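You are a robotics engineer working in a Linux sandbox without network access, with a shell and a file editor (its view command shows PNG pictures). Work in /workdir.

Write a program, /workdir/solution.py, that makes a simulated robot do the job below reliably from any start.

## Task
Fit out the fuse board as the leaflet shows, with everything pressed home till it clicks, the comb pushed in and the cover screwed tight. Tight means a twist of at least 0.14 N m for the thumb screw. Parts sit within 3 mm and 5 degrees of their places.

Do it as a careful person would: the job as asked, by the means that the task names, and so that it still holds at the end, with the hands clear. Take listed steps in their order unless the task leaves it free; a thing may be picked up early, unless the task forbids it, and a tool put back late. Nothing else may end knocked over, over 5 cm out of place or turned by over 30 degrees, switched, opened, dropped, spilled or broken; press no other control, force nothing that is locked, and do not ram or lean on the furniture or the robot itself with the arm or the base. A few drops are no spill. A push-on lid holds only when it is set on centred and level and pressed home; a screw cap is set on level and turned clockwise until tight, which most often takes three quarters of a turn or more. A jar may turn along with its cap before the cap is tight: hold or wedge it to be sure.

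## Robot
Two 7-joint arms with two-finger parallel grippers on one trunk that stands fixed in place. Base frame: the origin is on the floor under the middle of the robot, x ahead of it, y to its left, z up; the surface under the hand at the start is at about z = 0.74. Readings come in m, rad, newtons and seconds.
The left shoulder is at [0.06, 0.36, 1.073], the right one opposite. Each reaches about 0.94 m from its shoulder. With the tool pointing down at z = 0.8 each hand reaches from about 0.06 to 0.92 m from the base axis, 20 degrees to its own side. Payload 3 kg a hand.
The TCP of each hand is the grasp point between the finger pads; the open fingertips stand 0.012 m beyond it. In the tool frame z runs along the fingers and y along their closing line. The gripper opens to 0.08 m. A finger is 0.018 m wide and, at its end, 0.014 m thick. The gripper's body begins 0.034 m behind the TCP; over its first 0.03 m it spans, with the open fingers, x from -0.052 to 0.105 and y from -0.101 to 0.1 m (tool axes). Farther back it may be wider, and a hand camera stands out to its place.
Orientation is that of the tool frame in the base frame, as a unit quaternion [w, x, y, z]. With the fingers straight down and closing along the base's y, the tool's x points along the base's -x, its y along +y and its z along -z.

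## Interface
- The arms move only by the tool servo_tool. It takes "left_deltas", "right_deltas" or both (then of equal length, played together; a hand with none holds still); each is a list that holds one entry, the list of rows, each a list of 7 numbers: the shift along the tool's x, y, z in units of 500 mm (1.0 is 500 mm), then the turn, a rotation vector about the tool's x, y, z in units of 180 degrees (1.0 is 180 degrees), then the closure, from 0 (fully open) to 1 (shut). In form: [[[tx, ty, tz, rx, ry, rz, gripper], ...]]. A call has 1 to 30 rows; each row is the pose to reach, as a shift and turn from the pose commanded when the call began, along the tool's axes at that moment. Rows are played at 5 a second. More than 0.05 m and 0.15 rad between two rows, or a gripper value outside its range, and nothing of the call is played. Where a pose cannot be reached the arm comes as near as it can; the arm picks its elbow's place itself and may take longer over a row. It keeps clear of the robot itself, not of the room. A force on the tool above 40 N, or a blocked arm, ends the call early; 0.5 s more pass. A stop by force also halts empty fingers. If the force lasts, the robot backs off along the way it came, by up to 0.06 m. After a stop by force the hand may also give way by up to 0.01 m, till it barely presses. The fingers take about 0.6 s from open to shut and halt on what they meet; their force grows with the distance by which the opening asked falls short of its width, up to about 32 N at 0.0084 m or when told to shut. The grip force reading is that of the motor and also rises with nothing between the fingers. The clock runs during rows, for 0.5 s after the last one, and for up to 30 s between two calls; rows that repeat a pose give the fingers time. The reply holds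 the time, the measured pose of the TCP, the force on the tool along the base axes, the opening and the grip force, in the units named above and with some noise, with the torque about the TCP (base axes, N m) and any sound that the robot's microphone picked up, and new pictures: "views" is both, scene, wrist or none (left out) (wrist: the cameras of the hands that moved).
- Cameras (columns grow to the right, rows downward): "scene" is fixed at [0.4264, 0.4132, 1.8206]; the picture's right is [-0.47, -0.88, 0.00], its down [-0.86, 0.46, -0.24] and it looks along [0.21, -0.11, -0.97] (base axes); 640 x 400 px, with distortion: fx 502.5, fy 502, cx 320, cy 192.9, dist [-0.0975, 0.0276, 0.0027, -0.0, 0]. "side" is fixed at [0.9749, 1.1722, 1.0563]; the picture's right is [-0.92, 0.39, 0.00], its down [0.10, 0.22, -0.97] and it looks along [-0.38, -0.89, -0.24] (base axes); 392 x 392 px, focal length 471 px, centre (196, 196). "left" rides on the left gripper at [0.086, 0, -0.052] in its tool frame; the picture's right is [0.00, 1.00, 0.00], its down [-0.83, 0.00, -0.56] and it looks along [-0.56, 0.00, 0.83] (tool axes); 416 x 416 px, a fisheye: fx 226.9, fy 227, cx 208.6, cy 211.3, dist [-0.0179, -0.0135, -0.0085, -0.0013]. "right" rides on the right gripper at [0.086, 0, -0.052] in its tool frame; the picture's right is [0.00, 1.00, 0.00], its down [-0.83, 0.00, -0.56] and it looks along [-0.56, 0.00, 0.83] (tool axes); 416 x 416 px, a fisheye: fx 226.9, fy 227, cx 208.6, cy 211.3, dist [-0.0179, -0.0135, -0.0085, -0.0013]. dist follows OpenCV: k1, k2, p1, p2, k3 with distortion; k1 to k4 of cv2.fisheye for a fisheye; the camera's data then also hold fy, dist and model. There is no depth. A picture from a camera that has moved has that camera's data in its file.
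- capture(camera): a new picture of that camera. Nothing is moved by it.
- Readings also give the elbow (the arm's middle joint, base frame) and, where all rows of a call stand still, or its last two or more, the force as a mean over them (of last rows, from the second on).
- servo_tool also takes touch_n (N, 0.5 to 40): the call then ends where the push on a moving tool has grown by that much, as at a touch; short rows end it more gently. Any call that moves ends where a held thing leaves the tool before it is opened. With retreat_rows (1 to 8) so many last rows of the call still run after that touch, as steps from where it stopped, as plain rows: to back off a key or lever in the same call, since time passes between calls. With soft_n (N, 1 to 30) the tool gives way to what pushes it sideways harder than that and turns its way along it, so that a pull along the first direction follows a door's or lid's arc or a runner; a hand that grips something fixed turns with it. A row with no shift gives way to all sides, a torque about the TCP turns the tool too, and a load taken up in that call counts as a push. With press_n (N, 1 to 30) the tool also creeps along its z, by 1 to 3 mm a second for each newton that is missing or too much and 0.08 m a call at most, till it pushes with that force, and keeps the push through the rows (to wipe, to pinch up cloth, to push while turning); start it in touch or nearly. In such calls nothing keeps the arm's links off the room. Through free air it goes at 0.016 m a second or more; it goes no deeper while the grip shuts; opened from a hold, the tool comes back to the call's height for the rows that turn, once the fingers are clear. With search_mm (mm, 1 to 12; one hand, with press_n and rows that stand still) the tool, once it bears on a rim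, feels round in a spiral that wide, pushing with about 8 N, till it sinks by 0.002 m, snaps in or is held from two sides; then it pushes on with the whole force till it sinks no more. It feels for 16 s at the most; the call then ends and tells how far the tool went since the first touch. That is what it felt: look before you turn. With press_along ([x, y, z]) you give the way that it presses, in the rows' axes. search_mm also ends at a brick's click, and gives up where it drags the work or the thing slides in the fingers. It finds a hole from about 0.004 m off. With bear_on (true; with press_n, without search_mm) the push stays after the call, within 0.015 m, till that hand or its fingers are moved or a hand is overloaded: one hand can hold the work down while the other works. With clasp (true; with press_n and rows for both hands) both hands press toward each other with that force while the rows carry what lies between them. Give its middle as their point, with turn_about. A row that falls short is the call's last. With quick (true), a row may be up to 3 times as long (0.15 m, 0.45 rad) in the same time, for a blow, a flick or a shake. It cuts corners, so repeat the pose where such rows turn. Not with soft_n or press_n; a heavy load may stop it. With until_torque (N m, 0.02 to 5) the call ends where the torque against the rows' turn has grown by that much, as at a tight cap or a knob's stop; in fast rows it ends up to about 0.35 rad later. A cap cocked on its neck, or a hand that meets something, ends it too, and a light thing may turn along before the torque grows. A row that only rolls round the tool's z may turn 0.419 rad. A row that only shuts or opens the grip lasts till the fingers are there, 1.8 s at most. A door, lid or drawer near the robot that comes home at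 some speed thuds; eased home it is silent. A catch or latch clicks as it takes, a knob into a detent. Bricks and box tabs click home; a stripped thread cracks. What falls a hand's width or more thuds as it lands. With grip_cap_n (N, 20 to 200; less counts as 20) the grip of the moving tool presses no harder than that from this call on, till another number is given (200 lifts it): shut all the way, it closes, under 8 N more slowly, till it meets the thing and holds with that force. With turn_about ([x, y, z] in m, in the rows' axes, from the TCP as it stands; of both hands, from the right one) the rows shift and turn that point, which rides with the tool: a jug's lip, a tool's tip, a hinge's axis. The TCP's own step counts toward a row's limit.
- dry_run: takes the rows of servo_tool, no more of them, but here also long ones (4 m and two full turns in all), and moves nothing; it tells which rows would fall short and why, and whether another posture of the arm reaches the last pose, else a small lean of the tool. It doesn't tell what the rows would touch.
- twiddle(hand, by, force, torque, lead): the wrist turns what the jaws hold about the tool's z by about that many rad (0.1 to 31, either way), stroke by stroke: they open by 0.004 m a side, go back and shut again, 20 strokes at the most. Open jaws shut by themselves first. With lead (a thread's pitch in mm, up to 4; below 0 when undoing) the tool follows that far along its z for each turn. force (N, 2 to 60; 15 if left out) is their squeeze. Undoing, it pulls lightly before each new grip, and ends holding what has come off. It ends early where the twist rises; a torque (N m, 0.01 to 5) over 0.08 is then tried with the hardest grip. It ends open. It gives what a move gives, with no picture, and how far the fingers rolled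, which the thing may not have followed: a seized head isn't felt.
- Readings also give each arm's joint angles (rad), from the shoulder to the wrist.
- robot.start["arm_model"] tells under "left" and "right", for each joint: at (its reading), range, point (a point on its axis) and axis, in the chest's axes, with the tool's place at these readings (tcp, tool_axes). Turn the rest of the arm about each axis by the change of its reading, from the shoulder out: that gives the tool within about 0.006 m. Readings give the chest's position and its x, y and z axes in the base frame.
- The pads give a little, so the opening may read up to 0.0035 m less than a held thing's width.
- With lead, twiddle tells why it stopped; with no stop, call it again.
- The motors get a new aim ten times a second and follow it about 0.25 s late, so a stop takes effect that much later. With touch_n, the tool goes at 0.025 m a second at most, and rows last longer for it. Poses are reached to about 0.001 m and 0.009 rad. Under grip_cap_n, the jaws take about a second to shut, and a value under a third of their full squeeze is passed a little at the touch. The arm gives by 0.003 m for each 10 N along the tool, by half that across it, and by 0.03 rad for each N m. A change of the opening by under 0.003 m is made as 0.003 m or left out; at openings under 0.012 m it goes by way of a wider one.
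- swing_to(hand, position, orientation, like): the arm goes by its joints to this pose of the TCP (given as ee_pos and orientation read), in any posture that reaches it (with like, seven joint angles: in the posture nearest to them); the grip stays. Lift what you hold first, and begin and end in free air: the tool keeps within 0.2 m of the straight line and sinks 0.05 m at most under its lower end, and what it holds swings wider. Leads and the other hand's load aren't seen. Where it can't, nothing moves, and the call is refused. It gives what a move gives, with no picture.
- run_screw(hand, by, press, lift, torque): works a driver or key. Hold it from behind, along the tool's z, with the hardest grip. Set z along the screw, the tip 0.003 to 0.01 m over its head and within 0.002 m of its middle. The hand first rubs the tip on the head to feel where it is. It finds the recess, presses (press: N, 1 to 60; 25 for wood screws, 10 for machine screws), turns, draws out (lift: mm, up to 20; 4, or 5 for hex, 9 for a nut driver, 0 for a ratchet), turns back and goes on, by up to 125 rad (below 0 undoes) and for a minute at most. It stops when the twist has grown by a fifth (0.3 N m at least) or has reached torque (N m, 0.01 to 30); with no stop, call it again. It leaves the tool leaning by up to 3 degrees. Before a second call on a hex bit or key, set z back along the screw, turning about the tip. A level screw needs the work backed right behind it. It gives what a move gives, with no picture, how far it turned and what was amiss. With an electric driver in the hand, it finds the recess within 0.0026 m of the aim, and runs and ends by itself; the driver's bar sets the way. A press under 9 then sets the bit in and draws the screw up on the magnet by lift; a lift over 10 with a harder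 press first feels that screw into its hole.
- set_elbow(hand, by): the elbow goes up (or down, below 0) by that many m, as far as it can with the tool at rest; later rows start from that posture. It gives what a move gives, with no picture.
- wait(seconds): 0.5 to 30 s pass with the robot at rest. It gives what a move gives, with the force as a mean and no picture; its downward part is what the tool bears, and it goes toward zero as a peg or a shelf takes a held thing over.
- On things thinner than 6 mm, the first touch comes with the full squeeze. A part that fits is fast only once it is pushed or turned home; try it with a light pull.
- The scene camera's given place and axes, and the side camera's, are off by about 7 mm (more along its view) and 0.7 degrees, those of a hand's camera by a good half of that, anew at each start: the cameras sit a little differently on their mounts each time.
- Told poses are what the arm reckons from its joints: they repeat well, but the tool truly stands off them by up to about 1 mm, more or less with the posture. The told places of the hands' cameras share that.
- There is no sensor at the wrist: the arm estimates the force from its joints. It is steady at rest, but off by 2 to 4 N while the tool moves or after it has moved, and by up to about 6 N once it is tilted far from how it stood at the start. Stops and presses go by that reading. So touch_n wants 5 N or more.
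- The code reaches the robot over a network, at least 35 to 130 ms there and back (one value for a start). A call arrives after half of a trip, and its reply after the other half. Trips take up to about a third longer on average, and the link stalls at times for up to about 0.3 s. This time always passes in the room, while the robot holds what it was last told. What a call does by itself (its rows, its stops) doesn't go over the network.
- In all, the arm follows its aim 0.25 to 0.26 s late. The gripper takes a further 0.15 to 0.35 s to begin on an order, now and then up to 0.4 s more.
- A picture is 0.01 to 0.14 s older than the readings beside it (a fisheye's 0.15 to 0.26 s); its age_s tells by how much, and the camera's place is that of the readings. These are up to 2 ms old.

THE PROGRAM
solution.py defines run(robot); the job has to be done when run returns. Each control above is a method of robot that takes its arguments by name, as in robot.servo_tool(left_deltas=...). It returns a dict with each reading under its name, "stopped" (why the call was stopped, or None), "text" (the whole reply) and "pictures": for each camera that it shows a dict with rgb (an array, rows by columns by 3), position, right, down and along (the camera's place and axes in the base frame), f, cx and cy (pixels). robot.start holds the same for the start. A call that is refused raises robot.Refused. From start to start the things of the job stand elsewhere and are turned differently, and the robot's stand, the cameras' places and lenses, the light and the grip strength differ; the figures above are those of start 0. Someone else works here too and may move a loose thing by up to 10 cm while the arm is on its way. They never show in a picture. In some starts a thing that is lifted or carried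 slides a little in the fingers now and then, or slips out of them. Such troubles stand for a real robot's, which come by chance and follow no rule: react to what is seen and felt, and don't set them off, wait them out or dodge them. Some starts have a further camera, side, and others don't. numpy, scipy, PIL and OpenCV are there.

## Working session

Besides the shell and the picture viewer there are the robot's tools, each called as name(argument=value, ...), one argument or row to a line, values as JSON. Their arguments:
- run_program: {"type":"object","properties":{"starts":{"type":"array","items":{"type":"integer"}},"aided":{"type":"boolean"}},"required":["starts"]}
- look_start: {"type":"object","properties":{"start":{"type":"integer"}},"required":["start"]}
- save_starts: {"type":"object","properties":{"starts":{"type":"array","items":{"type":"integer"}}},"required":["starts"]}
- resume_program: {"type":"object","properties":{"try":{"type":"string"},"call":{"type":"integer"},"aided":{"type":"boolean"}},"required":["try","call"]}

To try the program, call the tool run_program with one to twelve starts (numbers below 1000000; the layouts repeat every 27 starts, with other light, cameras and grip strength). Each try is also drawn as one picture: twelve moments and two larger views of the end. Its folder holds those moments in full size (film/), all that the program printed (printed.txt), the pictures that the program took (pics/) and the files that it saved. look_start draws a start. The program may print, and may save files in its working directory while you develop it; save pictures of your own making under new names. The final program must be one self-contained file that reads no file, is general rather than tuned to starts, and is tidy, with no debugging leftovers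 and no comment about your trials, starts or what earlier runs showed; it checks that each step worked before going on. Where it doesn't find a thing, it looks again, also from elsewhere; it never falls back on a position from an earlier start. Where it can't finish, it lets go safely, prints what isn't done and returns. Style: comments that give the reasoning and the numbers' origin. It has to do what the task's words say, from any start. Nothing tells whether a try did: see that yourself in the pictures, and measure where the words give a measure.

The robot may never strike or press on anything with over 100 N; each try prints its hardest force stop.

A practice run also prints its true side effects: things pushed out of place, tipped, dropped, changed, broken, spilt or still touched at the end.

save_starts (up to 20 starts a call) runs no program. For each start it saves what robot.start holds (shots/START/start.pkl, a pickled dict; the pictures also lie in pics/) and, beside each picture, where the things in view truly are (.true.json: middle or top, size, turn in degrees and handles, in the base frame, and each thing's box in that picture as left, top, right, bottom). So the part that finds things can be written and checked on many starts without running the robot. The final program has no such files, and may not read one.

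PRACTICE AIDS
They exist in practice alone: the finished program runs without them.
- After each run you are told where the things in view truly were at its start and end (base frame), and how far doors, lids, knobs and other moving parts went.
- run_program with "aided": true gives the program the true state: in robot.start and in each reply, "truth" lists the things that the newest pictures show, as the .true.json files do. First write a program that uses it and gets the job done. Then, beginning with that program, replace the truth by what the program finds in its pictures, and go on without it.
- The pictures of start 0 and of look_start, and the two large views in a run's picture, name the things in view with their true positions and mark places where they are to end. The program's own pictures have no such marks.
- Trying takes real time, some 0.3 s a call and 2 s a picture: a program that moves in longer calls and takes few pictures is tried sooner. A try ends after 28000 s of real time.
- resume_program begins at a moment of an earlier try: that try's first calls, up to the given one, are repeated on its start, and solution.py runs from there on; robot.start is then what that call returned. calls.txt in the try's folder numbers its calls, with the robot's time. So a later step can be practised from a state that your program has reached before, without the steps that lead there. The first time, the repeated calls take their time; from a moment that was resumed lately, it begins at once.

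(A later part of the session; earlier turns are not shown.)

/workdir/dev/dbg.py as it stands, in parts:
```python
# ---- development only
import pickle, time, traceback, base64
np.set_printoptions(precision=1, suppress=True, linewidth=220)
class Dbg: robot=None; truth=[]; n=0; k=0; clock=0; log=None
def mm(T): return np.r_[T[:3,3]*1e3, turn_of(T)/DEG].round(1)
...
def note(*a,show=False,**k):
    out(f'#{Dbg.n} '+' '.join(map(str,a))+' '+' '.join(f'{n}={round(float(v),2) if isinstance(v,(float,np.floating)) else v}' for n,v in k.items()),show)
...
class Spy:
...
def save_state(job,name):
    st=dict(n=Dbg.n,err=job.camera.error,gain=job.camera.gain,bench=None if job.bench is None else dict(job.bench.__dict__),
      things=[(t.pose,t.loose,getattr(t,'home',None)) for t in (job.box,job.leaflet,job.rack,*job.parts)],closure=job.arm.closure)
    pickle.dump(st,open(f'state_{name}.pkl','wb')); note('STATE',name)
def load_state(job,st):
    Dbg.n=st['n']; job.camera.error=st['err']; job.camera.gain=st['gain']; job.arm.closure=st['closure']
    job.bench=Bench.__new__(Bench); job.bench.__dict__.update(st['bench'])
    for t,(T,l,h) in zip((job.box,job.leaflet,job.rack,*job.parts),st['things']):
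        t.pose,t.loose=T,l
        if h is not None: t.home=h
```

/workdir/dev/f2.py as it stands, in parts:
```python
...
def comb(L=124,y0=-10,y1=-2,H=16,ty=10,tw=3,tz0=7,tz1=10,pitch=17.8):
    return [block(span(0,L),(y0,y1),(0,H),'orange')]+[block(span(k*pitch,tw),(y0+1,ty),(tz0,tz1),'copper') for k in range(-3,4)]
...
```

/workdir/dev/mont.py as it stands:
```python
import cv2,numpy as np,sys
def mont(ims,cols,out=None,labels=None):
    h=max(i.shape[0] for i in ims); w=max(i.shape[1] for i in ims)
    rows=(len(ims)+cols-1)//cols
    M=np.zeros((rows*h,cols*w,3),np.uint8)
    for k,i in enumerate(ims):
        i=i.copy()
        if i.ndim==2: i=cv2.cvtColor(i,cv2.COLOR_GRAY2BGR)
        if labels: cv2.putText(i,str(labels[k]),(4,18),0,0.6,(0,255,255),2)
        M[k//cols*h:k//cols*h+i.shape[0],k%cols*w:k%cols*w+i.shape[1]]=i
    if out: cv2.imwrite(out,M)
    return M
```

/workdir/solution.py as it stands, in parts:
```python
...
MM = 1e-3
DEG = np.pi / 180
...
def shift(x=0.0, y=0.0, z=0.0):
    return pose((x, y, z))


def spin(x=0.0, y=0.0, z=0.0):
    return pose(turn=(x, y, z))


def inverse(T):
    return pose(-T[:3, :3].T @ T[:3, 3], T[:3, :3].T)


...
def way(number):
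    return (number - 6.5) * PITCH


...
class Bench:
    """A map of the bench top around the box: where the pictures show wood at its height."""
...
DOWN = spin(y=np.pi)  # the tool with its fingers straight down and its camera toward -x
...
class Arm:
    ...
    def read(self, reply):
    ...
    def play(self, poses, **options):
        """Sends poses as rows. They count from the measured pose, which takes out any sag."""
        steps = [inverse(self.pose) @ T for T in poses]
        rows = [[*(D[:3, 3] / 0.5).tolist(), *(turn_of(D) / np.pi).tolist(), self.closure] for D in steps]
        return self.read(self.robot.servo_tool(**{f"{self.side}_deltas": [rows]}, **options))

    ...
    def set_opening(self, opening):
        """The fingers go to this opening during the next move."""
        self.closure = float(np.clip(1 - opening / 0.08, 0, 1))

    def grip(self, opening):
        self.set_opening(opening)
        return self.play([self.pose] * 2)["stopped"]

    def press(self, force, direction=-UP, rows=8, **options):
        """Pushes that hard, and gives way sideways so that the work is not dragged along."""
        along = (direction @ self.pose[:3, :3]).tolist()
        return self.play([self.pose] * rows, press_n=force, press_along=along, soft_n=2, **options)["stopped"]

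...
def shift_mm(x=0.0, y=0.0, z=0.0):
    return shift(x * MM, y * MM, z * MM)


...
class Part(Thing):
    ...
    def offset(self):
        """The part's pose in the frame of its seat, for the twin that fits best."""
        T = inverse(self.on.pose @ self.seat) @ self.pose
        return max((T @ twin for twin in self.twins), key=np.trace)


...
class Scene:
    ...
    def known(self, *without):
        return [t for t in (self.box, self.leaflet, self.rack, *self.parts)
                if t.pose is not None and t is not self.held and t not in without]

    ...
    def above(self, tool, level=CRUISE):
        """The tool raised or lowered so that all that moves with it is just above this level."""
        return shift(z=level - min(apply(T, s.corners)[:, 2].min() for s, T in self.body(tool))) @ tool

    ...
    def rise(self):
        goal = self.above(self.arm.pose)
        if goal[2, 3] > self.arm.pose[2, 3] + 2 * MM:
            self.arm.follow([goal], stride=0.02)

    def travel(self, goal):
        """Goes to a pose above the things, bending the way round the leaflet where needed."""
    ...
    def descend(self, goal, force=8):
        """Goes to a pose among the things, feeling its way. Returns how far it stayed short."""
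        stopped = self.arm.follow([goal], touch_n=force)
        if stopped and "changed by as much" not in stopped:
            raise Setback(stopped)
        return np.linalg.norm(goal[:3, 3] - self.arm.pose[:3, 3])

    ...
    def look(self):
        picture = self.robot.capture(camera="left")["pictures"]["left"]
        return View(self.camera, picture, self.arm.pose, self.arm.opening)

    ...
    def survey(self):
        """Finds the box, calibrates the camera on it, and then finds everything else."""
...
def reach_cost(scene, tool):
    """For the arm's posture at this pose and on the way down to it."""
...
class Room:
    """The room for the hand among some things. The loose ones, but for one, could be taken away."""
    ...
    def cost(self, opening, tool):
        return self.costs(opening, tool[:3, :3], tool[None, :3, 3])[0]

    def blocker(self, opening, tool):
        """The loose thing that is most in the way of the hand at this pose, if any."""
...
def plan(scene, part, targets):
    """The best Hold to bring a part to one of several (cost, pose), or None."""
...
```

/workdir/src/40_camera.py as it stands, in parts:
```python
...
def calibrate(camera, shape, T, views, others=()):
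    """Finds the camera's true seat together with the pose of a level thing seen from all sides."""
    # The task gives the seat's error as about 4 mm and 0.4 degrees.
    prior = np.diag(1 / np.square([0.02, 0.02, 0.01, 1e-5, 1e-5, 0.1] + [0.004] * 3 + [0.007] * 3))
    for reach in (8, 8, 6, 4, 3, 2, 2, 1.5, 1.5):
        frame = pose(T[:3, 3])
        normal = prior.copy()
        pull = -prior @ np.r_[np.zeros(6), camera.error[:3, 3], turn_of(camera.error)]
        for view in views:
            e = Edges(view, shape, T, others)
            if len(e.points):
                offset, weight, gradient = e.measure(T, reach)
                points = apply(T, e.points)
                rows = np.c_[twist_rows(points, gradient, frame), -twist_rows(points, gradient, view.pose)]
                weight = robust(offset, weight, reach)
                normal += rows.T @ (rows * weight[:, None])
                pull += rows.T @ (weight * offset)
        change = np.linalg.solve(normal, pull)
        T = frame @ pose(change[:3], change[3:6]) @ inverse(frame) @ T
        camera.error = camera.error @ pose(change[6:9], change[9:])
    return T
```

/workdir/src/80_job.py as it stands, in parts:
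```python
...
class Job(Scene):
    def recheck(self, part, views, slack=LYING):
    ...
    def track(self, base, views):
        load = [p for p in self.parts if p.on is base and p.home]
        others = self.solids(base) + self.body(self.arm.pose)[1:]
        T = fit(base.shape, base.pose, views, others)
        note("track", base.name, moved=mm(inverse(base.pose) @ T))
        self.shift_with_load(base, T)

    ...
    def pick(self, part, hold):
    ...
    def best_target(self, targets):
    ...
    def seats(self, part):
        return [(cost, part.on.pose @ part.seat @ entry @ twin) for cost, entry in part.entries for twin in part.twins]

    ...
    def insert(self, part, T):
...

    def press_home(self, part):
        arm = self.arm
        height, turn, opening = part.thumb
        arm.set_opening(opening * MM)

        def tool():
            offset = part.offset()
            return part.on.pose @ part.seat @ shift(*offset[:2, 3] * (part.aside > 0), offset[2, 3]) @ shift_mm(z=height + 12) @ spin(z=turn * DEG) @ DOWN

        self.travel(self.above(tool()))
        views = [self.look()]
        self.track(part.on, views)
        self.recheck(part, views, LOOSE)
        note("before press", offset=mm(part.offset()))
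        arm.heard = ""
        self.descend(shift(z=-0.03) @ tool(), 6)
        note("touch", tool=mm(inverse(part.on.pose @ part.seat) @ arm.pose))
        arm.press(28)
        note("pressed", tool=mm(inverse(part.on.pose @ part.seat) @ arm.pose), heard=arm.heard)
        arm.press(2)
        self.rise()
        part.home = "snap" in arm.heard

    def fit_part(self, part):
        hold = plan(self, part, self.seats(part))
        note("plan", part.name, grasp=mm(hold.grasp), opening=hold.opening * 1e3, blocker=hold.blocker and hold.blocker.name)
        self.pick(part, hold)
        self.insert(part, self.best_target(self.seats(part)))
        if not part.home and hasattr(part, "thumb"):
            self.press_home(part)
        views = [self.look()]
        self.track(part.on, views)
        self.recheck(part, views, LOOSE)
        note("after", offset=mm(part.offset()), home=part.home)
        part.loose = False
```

```bash
cd /workdir; cut -c1-230 runs/014_start2/log.txt | sed -n 20,200p
```

```text
   35 servo l t57 {} p[702.1 241.5 870.7] f[ 1.1 -0.4  1. ] o80.0 
#36 STATE survey 
#36 neutral bar [ 228.9 -153.2   -1.4   -0.    -0.  -176.3] 
#36 earth bar [ 369.2 -154.1   -1.4   -0.    -0.  -175. ] 
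#36 left entry plate [ -65.1 -174.    -1.4   -0.    -0.  -167.3] 
#36 right entry plate [ -41.3 -251.5   -1.4   -0.     0.    13.5] 
#36 main switch [261.3 153.7  -1.4  -0.    0.    6.5] 
#36 residual current switch [179.2 107.7  -1.4  -0.    0.  -12.9] 
#36 yellow breaker 5 [348.1 -21.4  -1.4  -0.    0.   10.7] 
#36 blue breaker 6 [198.3 -48.1  -1.4  -0.    0.    1.6] 
#36 grey breaker 7 [409.8   4.7  -1.4  -0.    0.   10.4] 
#36 grey breaker 8 [247.  -16.7  -1.4  -0.    0.   17.1] 
#36 red breaker 9 [307.2 -16.9  -1.4  -0.    0.    7.4] 
#36 green breaker 10 [376.1 133.8  -1.4  -0.    0.  -13.8] 
#36 comb [  71.5 -162.3   -1.4   -0.     0.    32.3] 
#36 cover [-327.2  -86.4   -1.4   -0.     0.    12.3] 
#36 blanking plug 11 [-141.5 -238.8   -1.4   -0.    -0.  -164.5] 
#36 blanking plug 12 [-104.5 -237.1   -1.4   -0.     0.    11.7] 
#36 thumb screw 1 [-221.8 -215.9    3.8   -0.    -0.  -168.9] 
#36 thumb screw 2 [-263.  -223.9    3.8   -0.    -0.  -168.9] 
#36 thumb screw 3 [-304.2 -232.     3.8   -0.    -0.  -168.9] 
#36 thumb screw 4 [-345.4 -240.     3.8   -0.    -0.  -168.9] 
#36 plan neutral bar grasp=[-14.    0.   21.5 179.3   0.   15.7] opening=26.0 blocker=None
   37 servo l t81 {} p[415.4 239.1 848.8] f[ 0.6 -0.3  0.7] o26.2 
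#38 recheck neutral bar merit=1.21 moved=[0.4 0.1 0.  0.  0.  0.3]
   39 servo l t84 {'touch_n': 8} p[415.2 238.4 785.7] f[ 1.  -1.7  2.1] o26.2 
#40 recheck neutral bar merit=1.33 moved=[ 0.1 -0.   0.  -0.  -0.  -0.2]
   41 servo l t86 {'touch_n': 8} p[415.5 240.  761.8] f[ 0.2 -1.7  1.8] o26.2 
   42 servo l t88 {} p[415.5 240.  761.9] f[ 0.  -1.6  1.4] o11.1 
#42 gripped opening=11.1 width=12.0 off=[-0.3  0.6  0.2 -0.1  0.1  0.2]
   43 servo l t89 {} p[415.3 240.1 856.5] f[-0.4 -1.5  0.4] o11.1 
   44 servo l t93 {} p[770.2 211.8 857.9] f[-0.9 -0.7  1.6] o11.1 
#45 hold neutral bar merit=1.49 edges=0.83 moved=[ 0.3  0.6 -1.6 -0.  -0.1 -0.1] opening=11.1
#45 track box moved=[ 0.9  0.6 -0.   0.  -0.   0.1]
   46 servo l t97 {'touch_n': 8} p[769.  210.6 771.3] f[ 0.2 -0.9  2.3] o11.1 
#47 hold neutral bar merit=1.21 edges=0.61 moved=[-0.6  0.1  0.1 -0.  -0.3  0. ] opening=11.1
#47 track box moved=[-0.2  0.1 -0.  -0.  -0.   0. ]
   48 servo l t98 {'touch_n': 8} p[770.3 211.5 771.5] f[ 0.1 -0.5  1.7] o11.1 
   49 servo l t99 {'touch_n': 6} p[770.4 210.9 767.5] f[-0.3 -1.2  2. ] o11.1 ['stopped in row 2 (left hand): TOUCH; the comm']
#49 lowered offset=[-0.4  0.4  2.1 -0.2  0.  -0.3] short=5.15 direct=True
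   50 servo l t102 {'press_n': 28, 'soft_n': 2} p[770.9 210.9 765.8] f[-2.6  0.5 22.9] o11.1 ['heard: snap']
#50 pressed offset=[-0.9  0.9  0.5  0.3  0.2 -0.2] heard=heard: snap
   51 servo l t104 {'press_n': 2, 'soft_n': 2} p[768.5 211.7 765.8] f[ 0.9 -1.3  4.1] o11.1 
   52 servo l t105 {} p[769.  211.9 766.3] f[ 0.4 -0.6  1.1] o17.0 
   53 servo l t107 {} p[768.  211.6 848.2] f[ 0.5 -1.5  1.8] o17.0 
#54 track box moved=[ 0.1 -0.5  0.  -0.  -0.  -0.5]
#54 recheck neutral bar merit=1.22 moved=[ 4.   1.7  8.1  7.9 -4.5  0.5]
#54 after offset=[-3.2 -2.9  8.6 -7.8  4.6 -0. ] home=True
#54 STATE 0 
#54 plan earth bar grasp=[  0.    0.   18.5 179.3   0.  -15.7] opening=26.0 blocker=None
   55 servo l t111 {} p[308.6 172.3 848.1] f[ 0.  -0.7 -0.2] o26.1 
#56 recheck earth bar merit=1.39 moved=[-0.8  0.5  0.  -0.   0.  -0.2]
   57 servo l t114 {'touch_n': 8} p[308.4 170.1 783. ] f[ 0.2 -0.5  1.1] o26.1 
#58 recheck earth bar merit=1.38 moved=[-0.1  0.1  0.  -0.  -0.  -0. ]
   59 servo l t116 {'touch_n': 8} p[307.7 171.  759.4] f[-0.8 -0.3  1.4] o26.1 
   60 servo l t118 {} p[307.8 171.2 759.4] f[-0.3 -0.5  1.2] o11.1 
#60 gripped opening=11.1 width=12.0 off=[ 0.1  0.2  0.9 -0.2 -0.1  0.2]
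   61 servo l t120 {} p[307.3 171.  853.2] f[0.5 0.3 0. ] o11.1 
   62 servo l t123 {} p[693.6 160.3 856. ] f[ 0.3 -0.8  1.2] o11.1 
#63 hold earth bar merit=1.51 edges=0.72 moved=[ 0.5 -0.1  0.3 -0.   0.9  0.1] opening=11.1
#63 track box moved=[ 0.5 -1.8  0.  -0.  -0.  -0.1]
   64 servo l t127 {'touch_n': 8} p[691.2 161.5 769.8] f[0.5 0.  1.4] o11.1 
#65 hold earth bar merit=1.19 edges=0.52 moved=[0.6 0.5 0.3 0.  1.2 0.1] opening=11.1
#65 track box moved=[ 0.  -0.1  0.  -0.  -0.   0. ]
   66 servo l t128 {'touch_n': 8} p[691.8 161.9 771.1] f[-0.7 -1.2 -0.1] o11.1 
   67 servo l t130 {'touch_n': 6} p[691.9 161.9 765.6] f[-1.  -0.9  4.4] o11.1 ['stopped in row 2 (left hand): TOUCH; the comm']
#67 lowered offset=[-0.7  0.7  0.9  0.2  0.5 -0.1] short=3.97 direct=True
   68 servo l t132 {'press_n': 28, 'soft_n': 2} p[692.3 161.6 763.7] f[-3.4  0.  23.1] o11.1 ['heard: snap']
#68 pressed offset=[-0.9  1.2 -1.   0.3  0.8 -0. ] heard=heard: snap
   69 servo l t134 {'press_n': 2, 'soft_n': 2} p[690.1 163.  763.6] f[ 1.1 -0.6  3.6] o11.1 
   70 servo l t136 {} p[690.3 163.1 763.7] f[0.4 0.7 1.4] o17.0 
   71 servo l t137 {} p[689.8 162.8 849. ] f[ 0.2 -0.7  1.2] o17.0 
#72 track box moved=[ 0.2 -0.4 -0.  -0.  -0.  -0.4]
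#72 recheck earth bar merit=1.19 moved=[ 4.4  2.1  7.7  8.6 -2.9  0.9]
#72 after offset=[-4.1 -3.3  6.6 -8.4  3.4  0.6] home=True
#72 STATE 1 
#72 plan left entry plate grasp=[  0.    0.   28.8 127.3 127.3  -0. ] opening=78.0 blocker=None
   73 servo l t143 {} p[667.3 365.9 849. ] f[ 0.8 -0.6 -0.1] o78.2 
   74 servo l t145 {} p[660.8 426.2 846.7] f[ 0.1 -1.3  1.4] o78.2 
#75 recheck left entry plate merit=1.64 moved=[-0.3 -1.6  0.   0.  -0.   0.6]
   76 servo l t148 {'touch_n': 8} p[661.4 425.4 793.6] f[ 1.1 -0.2  1.8] o78.2 
#77 recheck left entry plate merit=1.58 moved=[-0.  -0.1  0.   0.  -0.  -0.2]
   78 servo l t151 {'touch_n': 8} p[662.1 424.1 769. ] f[-1.2  0.5  2. ] o78.2 
   79 servo l t153 {} p[662.  424.1 769. ] f[-1.1  0.5  2.1] o63.4 
#79 gripped opening=63.4 width=64.0 off=[0.9 0.3 0.2 0.1 0.5 0.1]
   80 servo l t155 {} p[662.1 423.9 864. ] f[-0.4 -1.9  1.4] o63.4 
   81 servo l t157 {} p[792.4 194.4 863.5] f[-0.7 -0.9  2.1] o63.4 
#82 hold left entry plate merit=1.75 edges=0.83 moved=[ 1.7  0.6 -1.  -0.1  0.8  0. ] opening=63.4
#82 track box moved=[-0.2 -0.6 -0.  -0.  -0.   0. ]
   83 servo l t160 {'touch_n': 8} p[792.3 193.9 805.8] f[-1.  -1.8  2. ] o63.4 
#84 hold left entry plate merit=1.79 edges=0.87 moved=[-0.2  0.3 -0.3 -0.  -0.1 -0. ] opening=63.4
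#84 track box moved=[-0.3 -0.  -0.  -0.  -0.  -0. ]
   85 servo l t162 {'touch_n': 8} p[791.8 192.7 804.9] f[-1.4 -0.9  1.5] o63.4 
   86 servo l t163 {'touch_n': 6} p[792.4 193.4 791.5] f[ 0.3 -1.1  2.2] o63.4 
#86 lowered offset=[-0.2  0.3 14.1  0.4 -0.2  0.1] short=0.39 direct=False
   87 servo l t164 {} p[792.4 193.3 791.7] f[ 0.2 -1.   2.3] o69.4 
   88 servo l t166 {} p[792.3 193.3 847.3] f[ 0.4 -0.5  1.5] o69.4 
   89 servo l t167 {} p[791.9 195.1 847.2] f[-0.1 -1.   1.1] o15.8 
#90 track box moved=[ 0.  -0.1 -0.  -0.  -0.   0. ]
#90 recheck left entry plate merit=0.44 moved=[-0.5  0.3  2.  -3.3  4.3 -3.3]
#90 before press offset=[ 0.2  0.2 16.1  3.7 -4.5 -3.2]
   91 servo l t171 {'touch_n': 6} p[792.2 194.7 785.9] f[-0.6 -0.1  1.7] o15.8 ['stopped in row 2 (left hand): TOUCH; the comm']
#91 touch tool=[   0.1    0.6   36.   127.1 -127.1   -0.3]
   92 servo l t173 {'press_n': 28, 'soft_n': 2} p[792.9 194.7 785.7] f[-3.9  0.1 23. ] o16.3 
#92 pressed tool=[  -0.5    1.    35.8 -127.4  127.1    0.3] heard=
   93 servo l t175 {'press_n': 2, 'soft_n': 2} p[790.2 195.2 786. ] f[ 1.  -1.1  6. ] o15.7 
   94 servo l t177 {} p[791.1 195.  847.1] f[-0.1 -0.8  0.7] o15.8 
#95 track box moved=[ 0.6 -0.3 -0.  -0.  -0.  -0.1]
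#95 recheck left entry plate merit=0.42 moved=[-1.2  0.9  3.  -2.2  5.8 -2.9]
#95 after offset=[  0.4  -0.7  19.1   5.9 -10.2  -6.2] home=False
#95 STATE 2 
#95 plan right entry plate grasp=[  0.    0.   26.8 180.    0.   -0. ] opening=25.0 blocker=None
   96 servo l t182 {} p[641.3 412.1 847.9] f[-0.1 -0.8  1.2] o24.8 
   97 servo l t184 {} p[599.2 478.5 847.2] f[ 0.7 -1.2  0.5] o24.8 
#98 recheck right entry plate merit=1.42 moved=[-0.7  0.2  0.  -0.   0.  -1. ]
   99 servo l t187 {'touch_n': 8} p[598.1 478.  791.4] f[ 0.5 -0.1  1.6] o24.8 
#100 recheck right entry plate merit=1.26 moved=[-0.2 -0.2  0.  -0.   0.  -0. ]
   101 servo l t189 {'touch_n': 8} p[599.2 478.2 767.1] f[-0.3 -1.1 -0.2] o24.8 
   102 servo l t191 {} p[599.2 478.2 767.2] f[-0.4 -1.   0.3] o10.1 
#102 gripped opening=10.1 width=11.0 off=[-0.   0.5  0.3  0.   0.3 -0.1]
   103 servo l t192 {} p[599.  477.8 862. ] f[-0.4 -0.6 -0.2] o10.1 
   104 servo l t196 {} p[707.7 141.5 859.4] f[-0.4 -0.9 -0.2] o10.1 
#105 hold right entry plate merit=1.14 edges=0.68 moved=[ 0.4  0.4 -1.2 -0.1 -0.1  0.1] opening=10.1
#105 track box moved=[ 0.3 -1.3  0.   0.  -0.   0.1]
   106 servo l t199 {'touch_n': 8} p[706.5 143.  803.7] f[-0.1 -0.6  0.9] o10.1 
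#107 hold right entry plate merit=1.23 edges=0.63 moved=[ 0.3 -0.2  0.4 -0.1 -0.1 -0. ] opening=10.1
#107 track box moved=[ 0.2 -0.1 -0.   0.  -0.  -0.1]
   108 servo l t200 {'touch_n': 8} p[706.7 142.  803.5] f[ 0.6 -0.1 -0.1] o10.1 
   109 servo l t201 {'touch_n': 6} p[706.4 142.4 790.4] f[-0.3 -0.5  2. ] o10.1 
#109 lowered offset=[ 0.2  0.  14.6  0.2 -0.3  0.1] short=0.56 direct=False
   110 servo l t203 {} p[706.4 142.4 790.2] f[ 0.4 -0.4  1.6] o16.1 
   111 servo l t204 {} p[706.3 142.7 847.3] f[ 0.1 -0.8  0.9] o16.1 
   112 servo l t208 {} p[706.  142.1 846.8] f[-0.5 -1.3  0.2] o16.1 
#113 track box moved=[-0.2  1.  -0.   0.  -0.   0.1]
#113 recheck right entry plate merit=0.46 moved=[-0.6  1.1 -2.2 -2.3  3.9  2.8]
#113 before press offset=[ 0.   0.1 12.3 -2.2  3.6  2.8]
   114 servo l t211 {'touch_n': 6} p[706.5 141.5 786. ] f[-0.3 -1.5  1.6] o16.1 ['stopped in row 2 (left hand): TOUCH; the comm']
#114 touch tool=[   0.1   -0.1   36.1 -127.2  127.3    0.2]
   115 servo l t214 {'press_n': 28, 'soft_n': 2} p[707.5 140.9 785.7] f[-3.3  0.2 23.8] o16.2 
#115 pressed tool=[  -0.4    0.9   35.8  127.2 -127.3    0.3] heard=
   116 servo l t216 {'press_n': 2, 'soft_n': 2} p[704.8 142.5 786. ] f[ 0.6 -0.4  5.1] o16.1 
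   117 servo l t217 {} p[704.1 142.4 846.4] f[-0.2 -0.6  0.1] o16.1 
#118 track box moved=[ 0.3 -0.9 -0.  -0.   0.  -0.3]
#118 recheck right entry plate merit=0.33 moved=[-0.1  1.1  3.6  9.7  3.   2.1]
```

```bash
cd /workdir && ls runs/014_start2 | head -60; cat > dev/fits.py <<'EOF'
import sys,glob; sys.path.insert(0,'dev')
from mont import *
# fits.py run_start cols scale calls...
d=glob.glob(f'runs/{sys.argv[1]}*')[0]; cols,sc=int(sys.argv[2]),float(sys.argv[3])
f=[x for n in sys.argv[4:] for x in sorted(glob.glob(f'{d}/fit_{int(n):04d}_*.jpg'))]
mont([cv2.resize(cv2.imread(x),None,fx=sc,fy=sc,interpolation=cv2.INTER_AREA) for x in f],cols,'/tmp/a.png',[x.split('/')[-1][4:-4] for x in f])
EOF
python dev/fits.py 014 3 0.7 47 54 84 90 107 118
```

```text
calls.txt
film
film.png
fit_0038_001.jpg
fit_0040_002.jpg
fit_0045_003.jpg
fit_0047_004.jpg
fit_0054_005.jpg
fit_0056_006.jpg
fit_0058_007.jpg
fit_0063_008.jpg
fit_0065_009.jpg
fit_0072_010.jpg
fit_0075_011.jpg
fit_0077_012.jpg
fit_0082_013.jpg
fit_0084_014.jpg
fit_0090_015.jpg
fit_0095_016.jpg
fit_0098_017.jpg
fit_0100_018.jpg
fit_0105_019.jpg
fit_0107_020.jpg
fit_0113_021.jpg
fit_0118_022.jpg
log.txt
pics
printed.txt
solution.py
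state_0.pkl
state_1.pkl
state_2.pkl
state_survey.pkl
```

View /tmp/a.png

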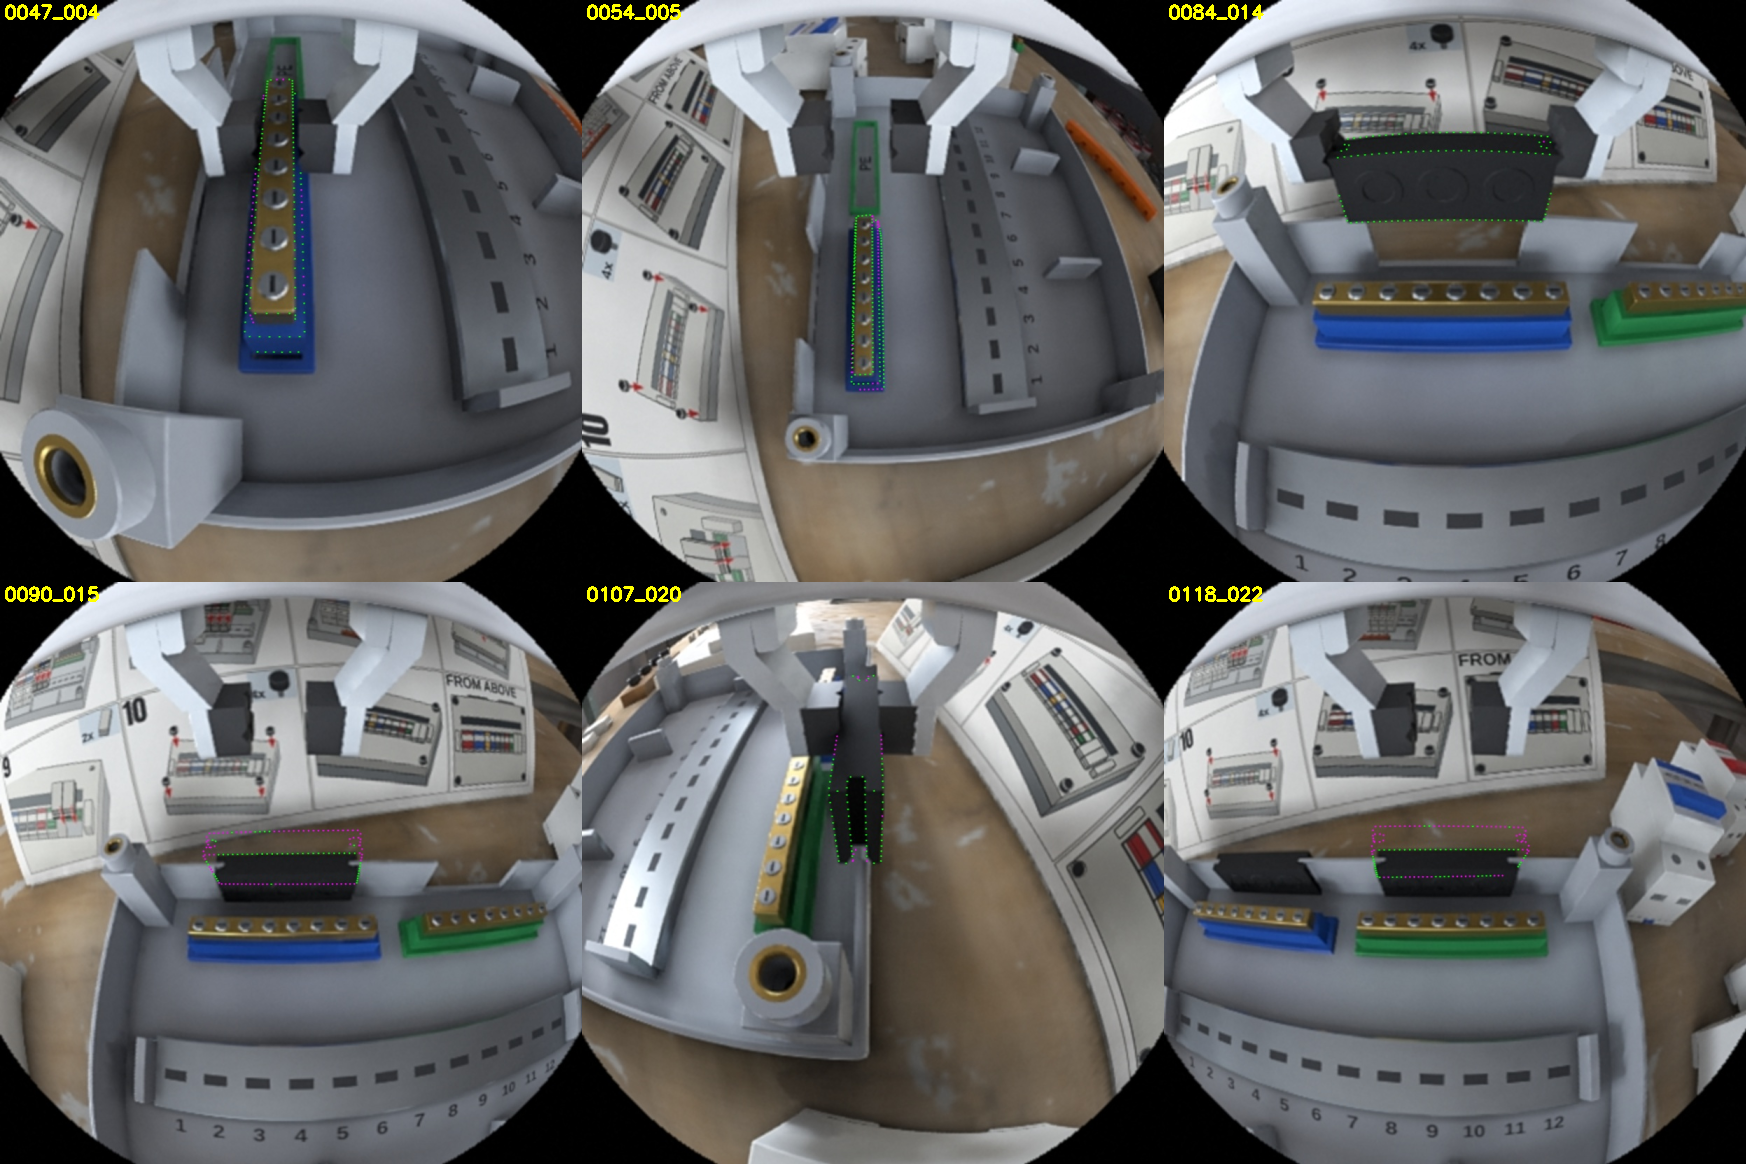

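```bash
cd /workdir && python - <<'EOF'
s=open('src/40_camera.py').read()
s=s.replace("[0.02, 0.02, 0.01, 1e-5, 1e-5, 0.1]","[0.02, 0.02, 1e-5, 1e-5, 1e-5, 0.1]")
open('src/40_camera.py','w').write(s)
s=open('src/80_job.py').read()
a=s.index('    def press_home(')
s=s[:a]+'''    def press_home(self, part):
        arm = self.arm
        height, turn, opening = part.thumb
        arm.set_opening(opening * MM)

        def tool():
            return part.on.pose @ part.seat @ shift_mm(z=height + 12) @ spin(z=turn * DEG) @ DOWN

        self.travel(self.above(tool()))
        self.confirm(part)
        arm.heard = ""
        self.descend(shift(z=-0.005) @ tool(), 6)
        note("touch", tool=mm(inverse(tool()) @ arm.pose))
        arm.press(28)
        note("pressed", tool=mm(inverse(tool()) @ arm.pose), heard=arm.heard)
        arm.press(2)
        self.rise()
        part.home = "snap" in arm.heard

    def confirm(self, part, offset=np.eye(4)):
        views = [self.look()]
        twin = max(part.twins, key=lambda twin: np.trace(inverse(part.on.pose @ part.seat) @ part.pose @ twin))
        self.track(part.on, views)
        part.pose = part.on.pose @ part.seat @ offset @ twin
        self.recheck(part, views, (1 * MM, 1 * MM, 1e-5, 1e-5, 1e-5, 0.01))
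        note("confirm", offset=mm(part.offset()))

    def push_comb(self, comb):
        arm = self.arm

        def tool(y, z):
            return self.box.pose @ shift_mm(way(7), y, z) @ spin(x=10 * DEG) @ DOWN

        # One finger goes down behind the comb, the other one outside the wall.
        arm.set_opening(30 * MM)
        self.travel(self.above(tool(-106, 36)))
        self.confirm(comb, shift_mm(y=-22.5))
        arm.heard = ""
        note("short", self.descend(tool(-106, 36)) * 1e3)
        self.look()
        note("short", self.descend(tool(-83, 36), 5) * 1e3, heard=arm.heard)
        self.track(self.box, [self.look()])
        self.descend(tool(-86, 36))
        self.rise()
        arm.set_opening(0)
        self.travel(self.above(tool(-73, 38)))
        self.confirm(comb, shift_mm(y=-3))
        note("short", self.descend(tool(-73, 38)) * 1e3)
        self.look()
        for opening in (12, 16, 20, 26):
            arm.set_opening(opening * MM)
            arm.play([arm.pose] * 5, soft_n=2)
            note("spread", opening=arm.opening * 1e3, force=arm.reply["left_finger_force"], heard=arm.heard, tool=mm(inverse(self.box.pose) @ arm.pose))
        self.look()
        arm.grip(0)
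        self.rise()
        comb.home = "snap" in arm.heard

    def tighten(self, screw):
        arm = self.arm
        arm.set_opening(28 * MM)
        tools = [screw.on.pose @ screw.seat @ shift_mm(z=36) @ spin(z=k * 45 * DEG) @ DOWN for k in range(8)]
        room = Room(self.known(screw))
        costs = [room.cost(28 * MM, T) + reach_cost(self, T) for T in tools]
        note("costs", costs)
        tool = tools[int(np.argmin(costs))]
        self.travel(self.above(tool))
        views = [self.look()]
        self.track(screw.on, views)
        self.recheck(screw, views, (1 * MM, 1 * MM, 5 * MM, 1e-5, 1e-5, 1e-5))
        note("screw", offset=mm(screw.offset()))
        self.descend(shift(z=screw.offset()[2, 3] - 4 * MM) @ tool)
        for _ in range(3):
            arm.read(self.robot.twiddle(hand="left", by=25, torque=0.2, lead=1))
            note("twiddle", arm.reply["text"][-400:].replace("\\n", "|"), tool=mm(inverse(screw.on.pose @ screw.seat) @ arm.pose))
            self.look()
        self.rise()

    def fit_part(self, part):
        hold = plan(self, part, self.seats(part))
        note("plan", part.name, grasp=mm(hold.grasp), opening=hold.opening * 1e3, blocker=hold.blocker and hold.blocker.name)
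        self.pick(part, hold)
        self.insert(part, self.best_target(self.seats(part)))
        if not part.home and hasattr(part, "thumb"):
            self.press_home(part)
        if isinstance(part, Comb):
            self.push_comb(part)
        if isinstance(part, Screw):
            self.tighten(part)
        self.confirm(part)
        note("after", home=part.home)
        part.loose, part.home = False, True
'''
open('src/80_job.py','w').write(s)
s=open('dev/dbg.py').read()
s=s.replace("st=dict(n=Dbg.n,","st=dict(start={k:v for k,v in job.robot.start.items() if k in ('arm_model','chest position','chest axes')},pic={k:v for k,v in job.robot.start['pictures']['left'].items() if k in ('f','fy','cx','cy','dist')},n=Dbg.n,")
s=s.replace("job.bench=Bench.__new__(Bench); job.bench.__dict__.update(st['bench'])","job.bench=Bench.__new__(Bench); job.bench.__dict__.update(st['bench']); job.arm.read(job.robot.start)")
s+='''def make_job(robot):
    spy=Spy(robot); st=pickle.loads(zlib.decompress(base64.b64decode(STATE))) if STATE else None
    if st: spy.start={**robot.start,**st['start'],'pictures':{'left':{**st['pic'],'rgb':np.zeros((416,416,3))}}}
    job=Job(spy)
    if st: load_state(job,st)
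    return job
'''
s=s.replace("import pickle, time, traceback, base64","import pickle, time, traceback, base64, zlib")
open('dev/dbg.py','w').write(s)
EOF
cat > dev/mk.py <<'EOF'
import sys,glob,base64,zlib,pickle
# mk.py main.py [run_start state]
txt=''.join(open(f).read() for f in sorted(glob.glob('src/[1-8]*.py')))+open('dev/dbg.py').read()
st=''
if len(sys.argv)>2:
    d=glob.glob(f'runs/{sys.argv[2]}*')[0]; raw=open(f'{d}/state_{sys.argv[3]}.pkl','rb').read(); st=base64.b64encode(zlib.compress(raw)).decode()
    n=pickle.loads(raw)['n']; calls=open(f'{d}/calls.txt').read().split('\n'); print(d,'state at',n,[c for c in calls if c and abs(int(c.split()[0])-n)<2])
txt+=f'STATE={st!r}\n'+open(sys.argv[1]).read()
open('solution.py','w').write(txt); compile(txt,'s','exec')
EOF
cat > dev/m1.py <<'EOF'
def run(robot):
    job=make_job(robot); t0=time.time()
    try:
        if not STATE:
            job.survey(); save_state(job,'survey')
            for p in job.parts: note(p.name, None if p.pose is None else mm(inverse(job.box.pose)@p.pose))
        for i,p in enumerate(job.parts):
            if p.home: continue
            job.fit_part(p); save_state(job,str(i)); print(p.name,mm(p.offset()),round(time.time()-t0))
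    except Exception: print(traceback.format_exc()[-700:])
EOF
python dev/mk.py dev/m1.py
```

```text
(no output)
```

run_program(
  starts=[2],
)

```text
start 2: the program ran to its end; ended at 550 s after 332 calls; force stops 0; side effects: fb blank1 is still touched; picture: runs/015_start2/film.png
truly, at the start (base frame, m): fuse board box middle [0.702, 0.245, 0.771], turned -147.0 degrees; comb busbar middle [0.552, 0.341, 0.748], turned -115.0 degrees; cable entry plate middle [0.599, 0.477, 0.753], turned -134.0 degrees; cable entry plate middle [0.661, 0.425, 0.753], turned -134.0 degrees; fuse board cover middle [0.927, 0.495, 0.763], turned -134.0 degrees; red main switch middle [0.567, -0.027, 0.778], turned -141.0 degrees; blue residual current switch middle [0.611, 0.059, 0.778], turned -159.0 degrees; yellow twenty-five amp breaker middle [0.399, 0.071, 0.778], turned -136.0 degrees; blue twenty amp breaker middle [0.51, 0.177, 0.778], turned -145.0 degrees; grey sixteen amp breaker middle [0.361, 0.016, 0.778], turned -136.0 degrees; grey sixteen amp breaker middle [0.486, 0.123, 0.778], turned -129.0 degrees; red ten amp breaker middle [0.435, 0.09, 0.778], turned -140.0 degrees; green six amp breaker middle [0.46, -0.074, 0.778], turned -160.0 degrees; blue neutral bar middle [0.427, 0.248, 0.752], turned -143.0 degrees; green earth bar middle [0.309, 0.172, 0.752], turned -142.0 degrees; blanking plug middle [0.659, 0.499, 0.748], turned -135.0 degrees
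truly, at the end (base frame, m): fuse board box middle [0.68, 0.249, 0.771], turned -147.0 degrees; comb busbar middle [0.65, 0.278, 0.774], turned -147.0 degrees; cable entry plate middle [0.688, 0.143, 0.761], turned -147.0 degrees; cable entry plate middle [0.772, 0.197, 0.761], turned -147.0 degrees; fuse board cover middle [0.68, 0.249, 0.797], turned -147.0 degrees; red main switch middle [0.755, 0.297, 0.785], turned -147.0 degrees; blue residual current switch middle [0.725, 0.278, 0.785], turned -147.0 degrees; yellow twenty-five amp breaker middle [0.702, 0.263, 0.785], turned -147.0 degrees; blue twenty amp breaker middle [0.687, 0.254, 0.785], turned -147.0 degrees; grey sixteen amp breaker middle [0.672, 0.244, 0.785], turned -147.0 degrees; grey sixteen amp breaker middle [0.657, 0.234, 0.785], turned -147.0 degrees; red ten amp breaker middle [0.642, 0.225, 0.785], turned -147.0 degrees; green six amp breaker middle [0.627, 0.215, 0.785], turned -147.0 degrees; blue neutral bar middle [0.759, 0.221, 0.756], turned -147.0 degrees; green earth bar middle [0.672, 0.165, 0.756], turned -147.0 degrees; blanking plug middle [0.659, 0.499, 0.748], turned -135.0 degrees
neutral bar [-0.   0.1  0.  -0.  -0.  -0.1] 90
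earth bar [ 0.1  0.5  0.  -0.  -0.  -0.1] 127
left entry plate [ 0.6 -0.4 -0.   0.  -0.  -0. ] 157
right entry plate [-0.1 -0.4 -0.   0.   0.   0. ] 191
main switch [ 2.5 -1.3  0.   0.   0.   0.6] 218
residual current switch [-0.4 -0.1  0.   0.   0.   0.1] 245
yellow breaker 5 [-0.3  0.   0.  -0.  -0.  -0.1] 272
blue breaker 6 [-0.3  0.1  0.  -0.  -0.  -0.1] 296
grey breaker 7 [-0.2  0.1  0.  -0.  -0.  -0.2] 322
grey breaker 8 [-0.1  0.1  0.   0.  -0.  -0.1] 347
red breaker 9 [-0.5  0.1  0.   0.   0.   0.2] 373
green breaker 10 [-0.2  0.   0.   0.  -0.  -0.2] 398
comb [ 0.6 -0.5  0.  -0.  -0.  -0.3] 445
cover [ 1.7 -0.4 -0.   0.   0.   1.1] 467
Traceback (most recent call last):
  File "solution.py", line 1711, in run
    job.fit_part(p); save_state(job,str(i)); print(p.name,mm(p.offset()),round(time.time()-t0))
    ~~~~~~~~~~~~^^^
  File "solution.py", line 1641, in fit_part
    self.insert(part, self.best_target(self.seats(part)))
    ~~~~~~~~~~~^^^^^^^^^^^^^^^^^^^^^^^^^^^^^^^^^^^^^^^^^^
  File "solution.py", line 1545, in insert
    raise Setback(f"the {part.name} met something on its way")
<run_path>.Setback: the blanking plug 11 met something on its way
```

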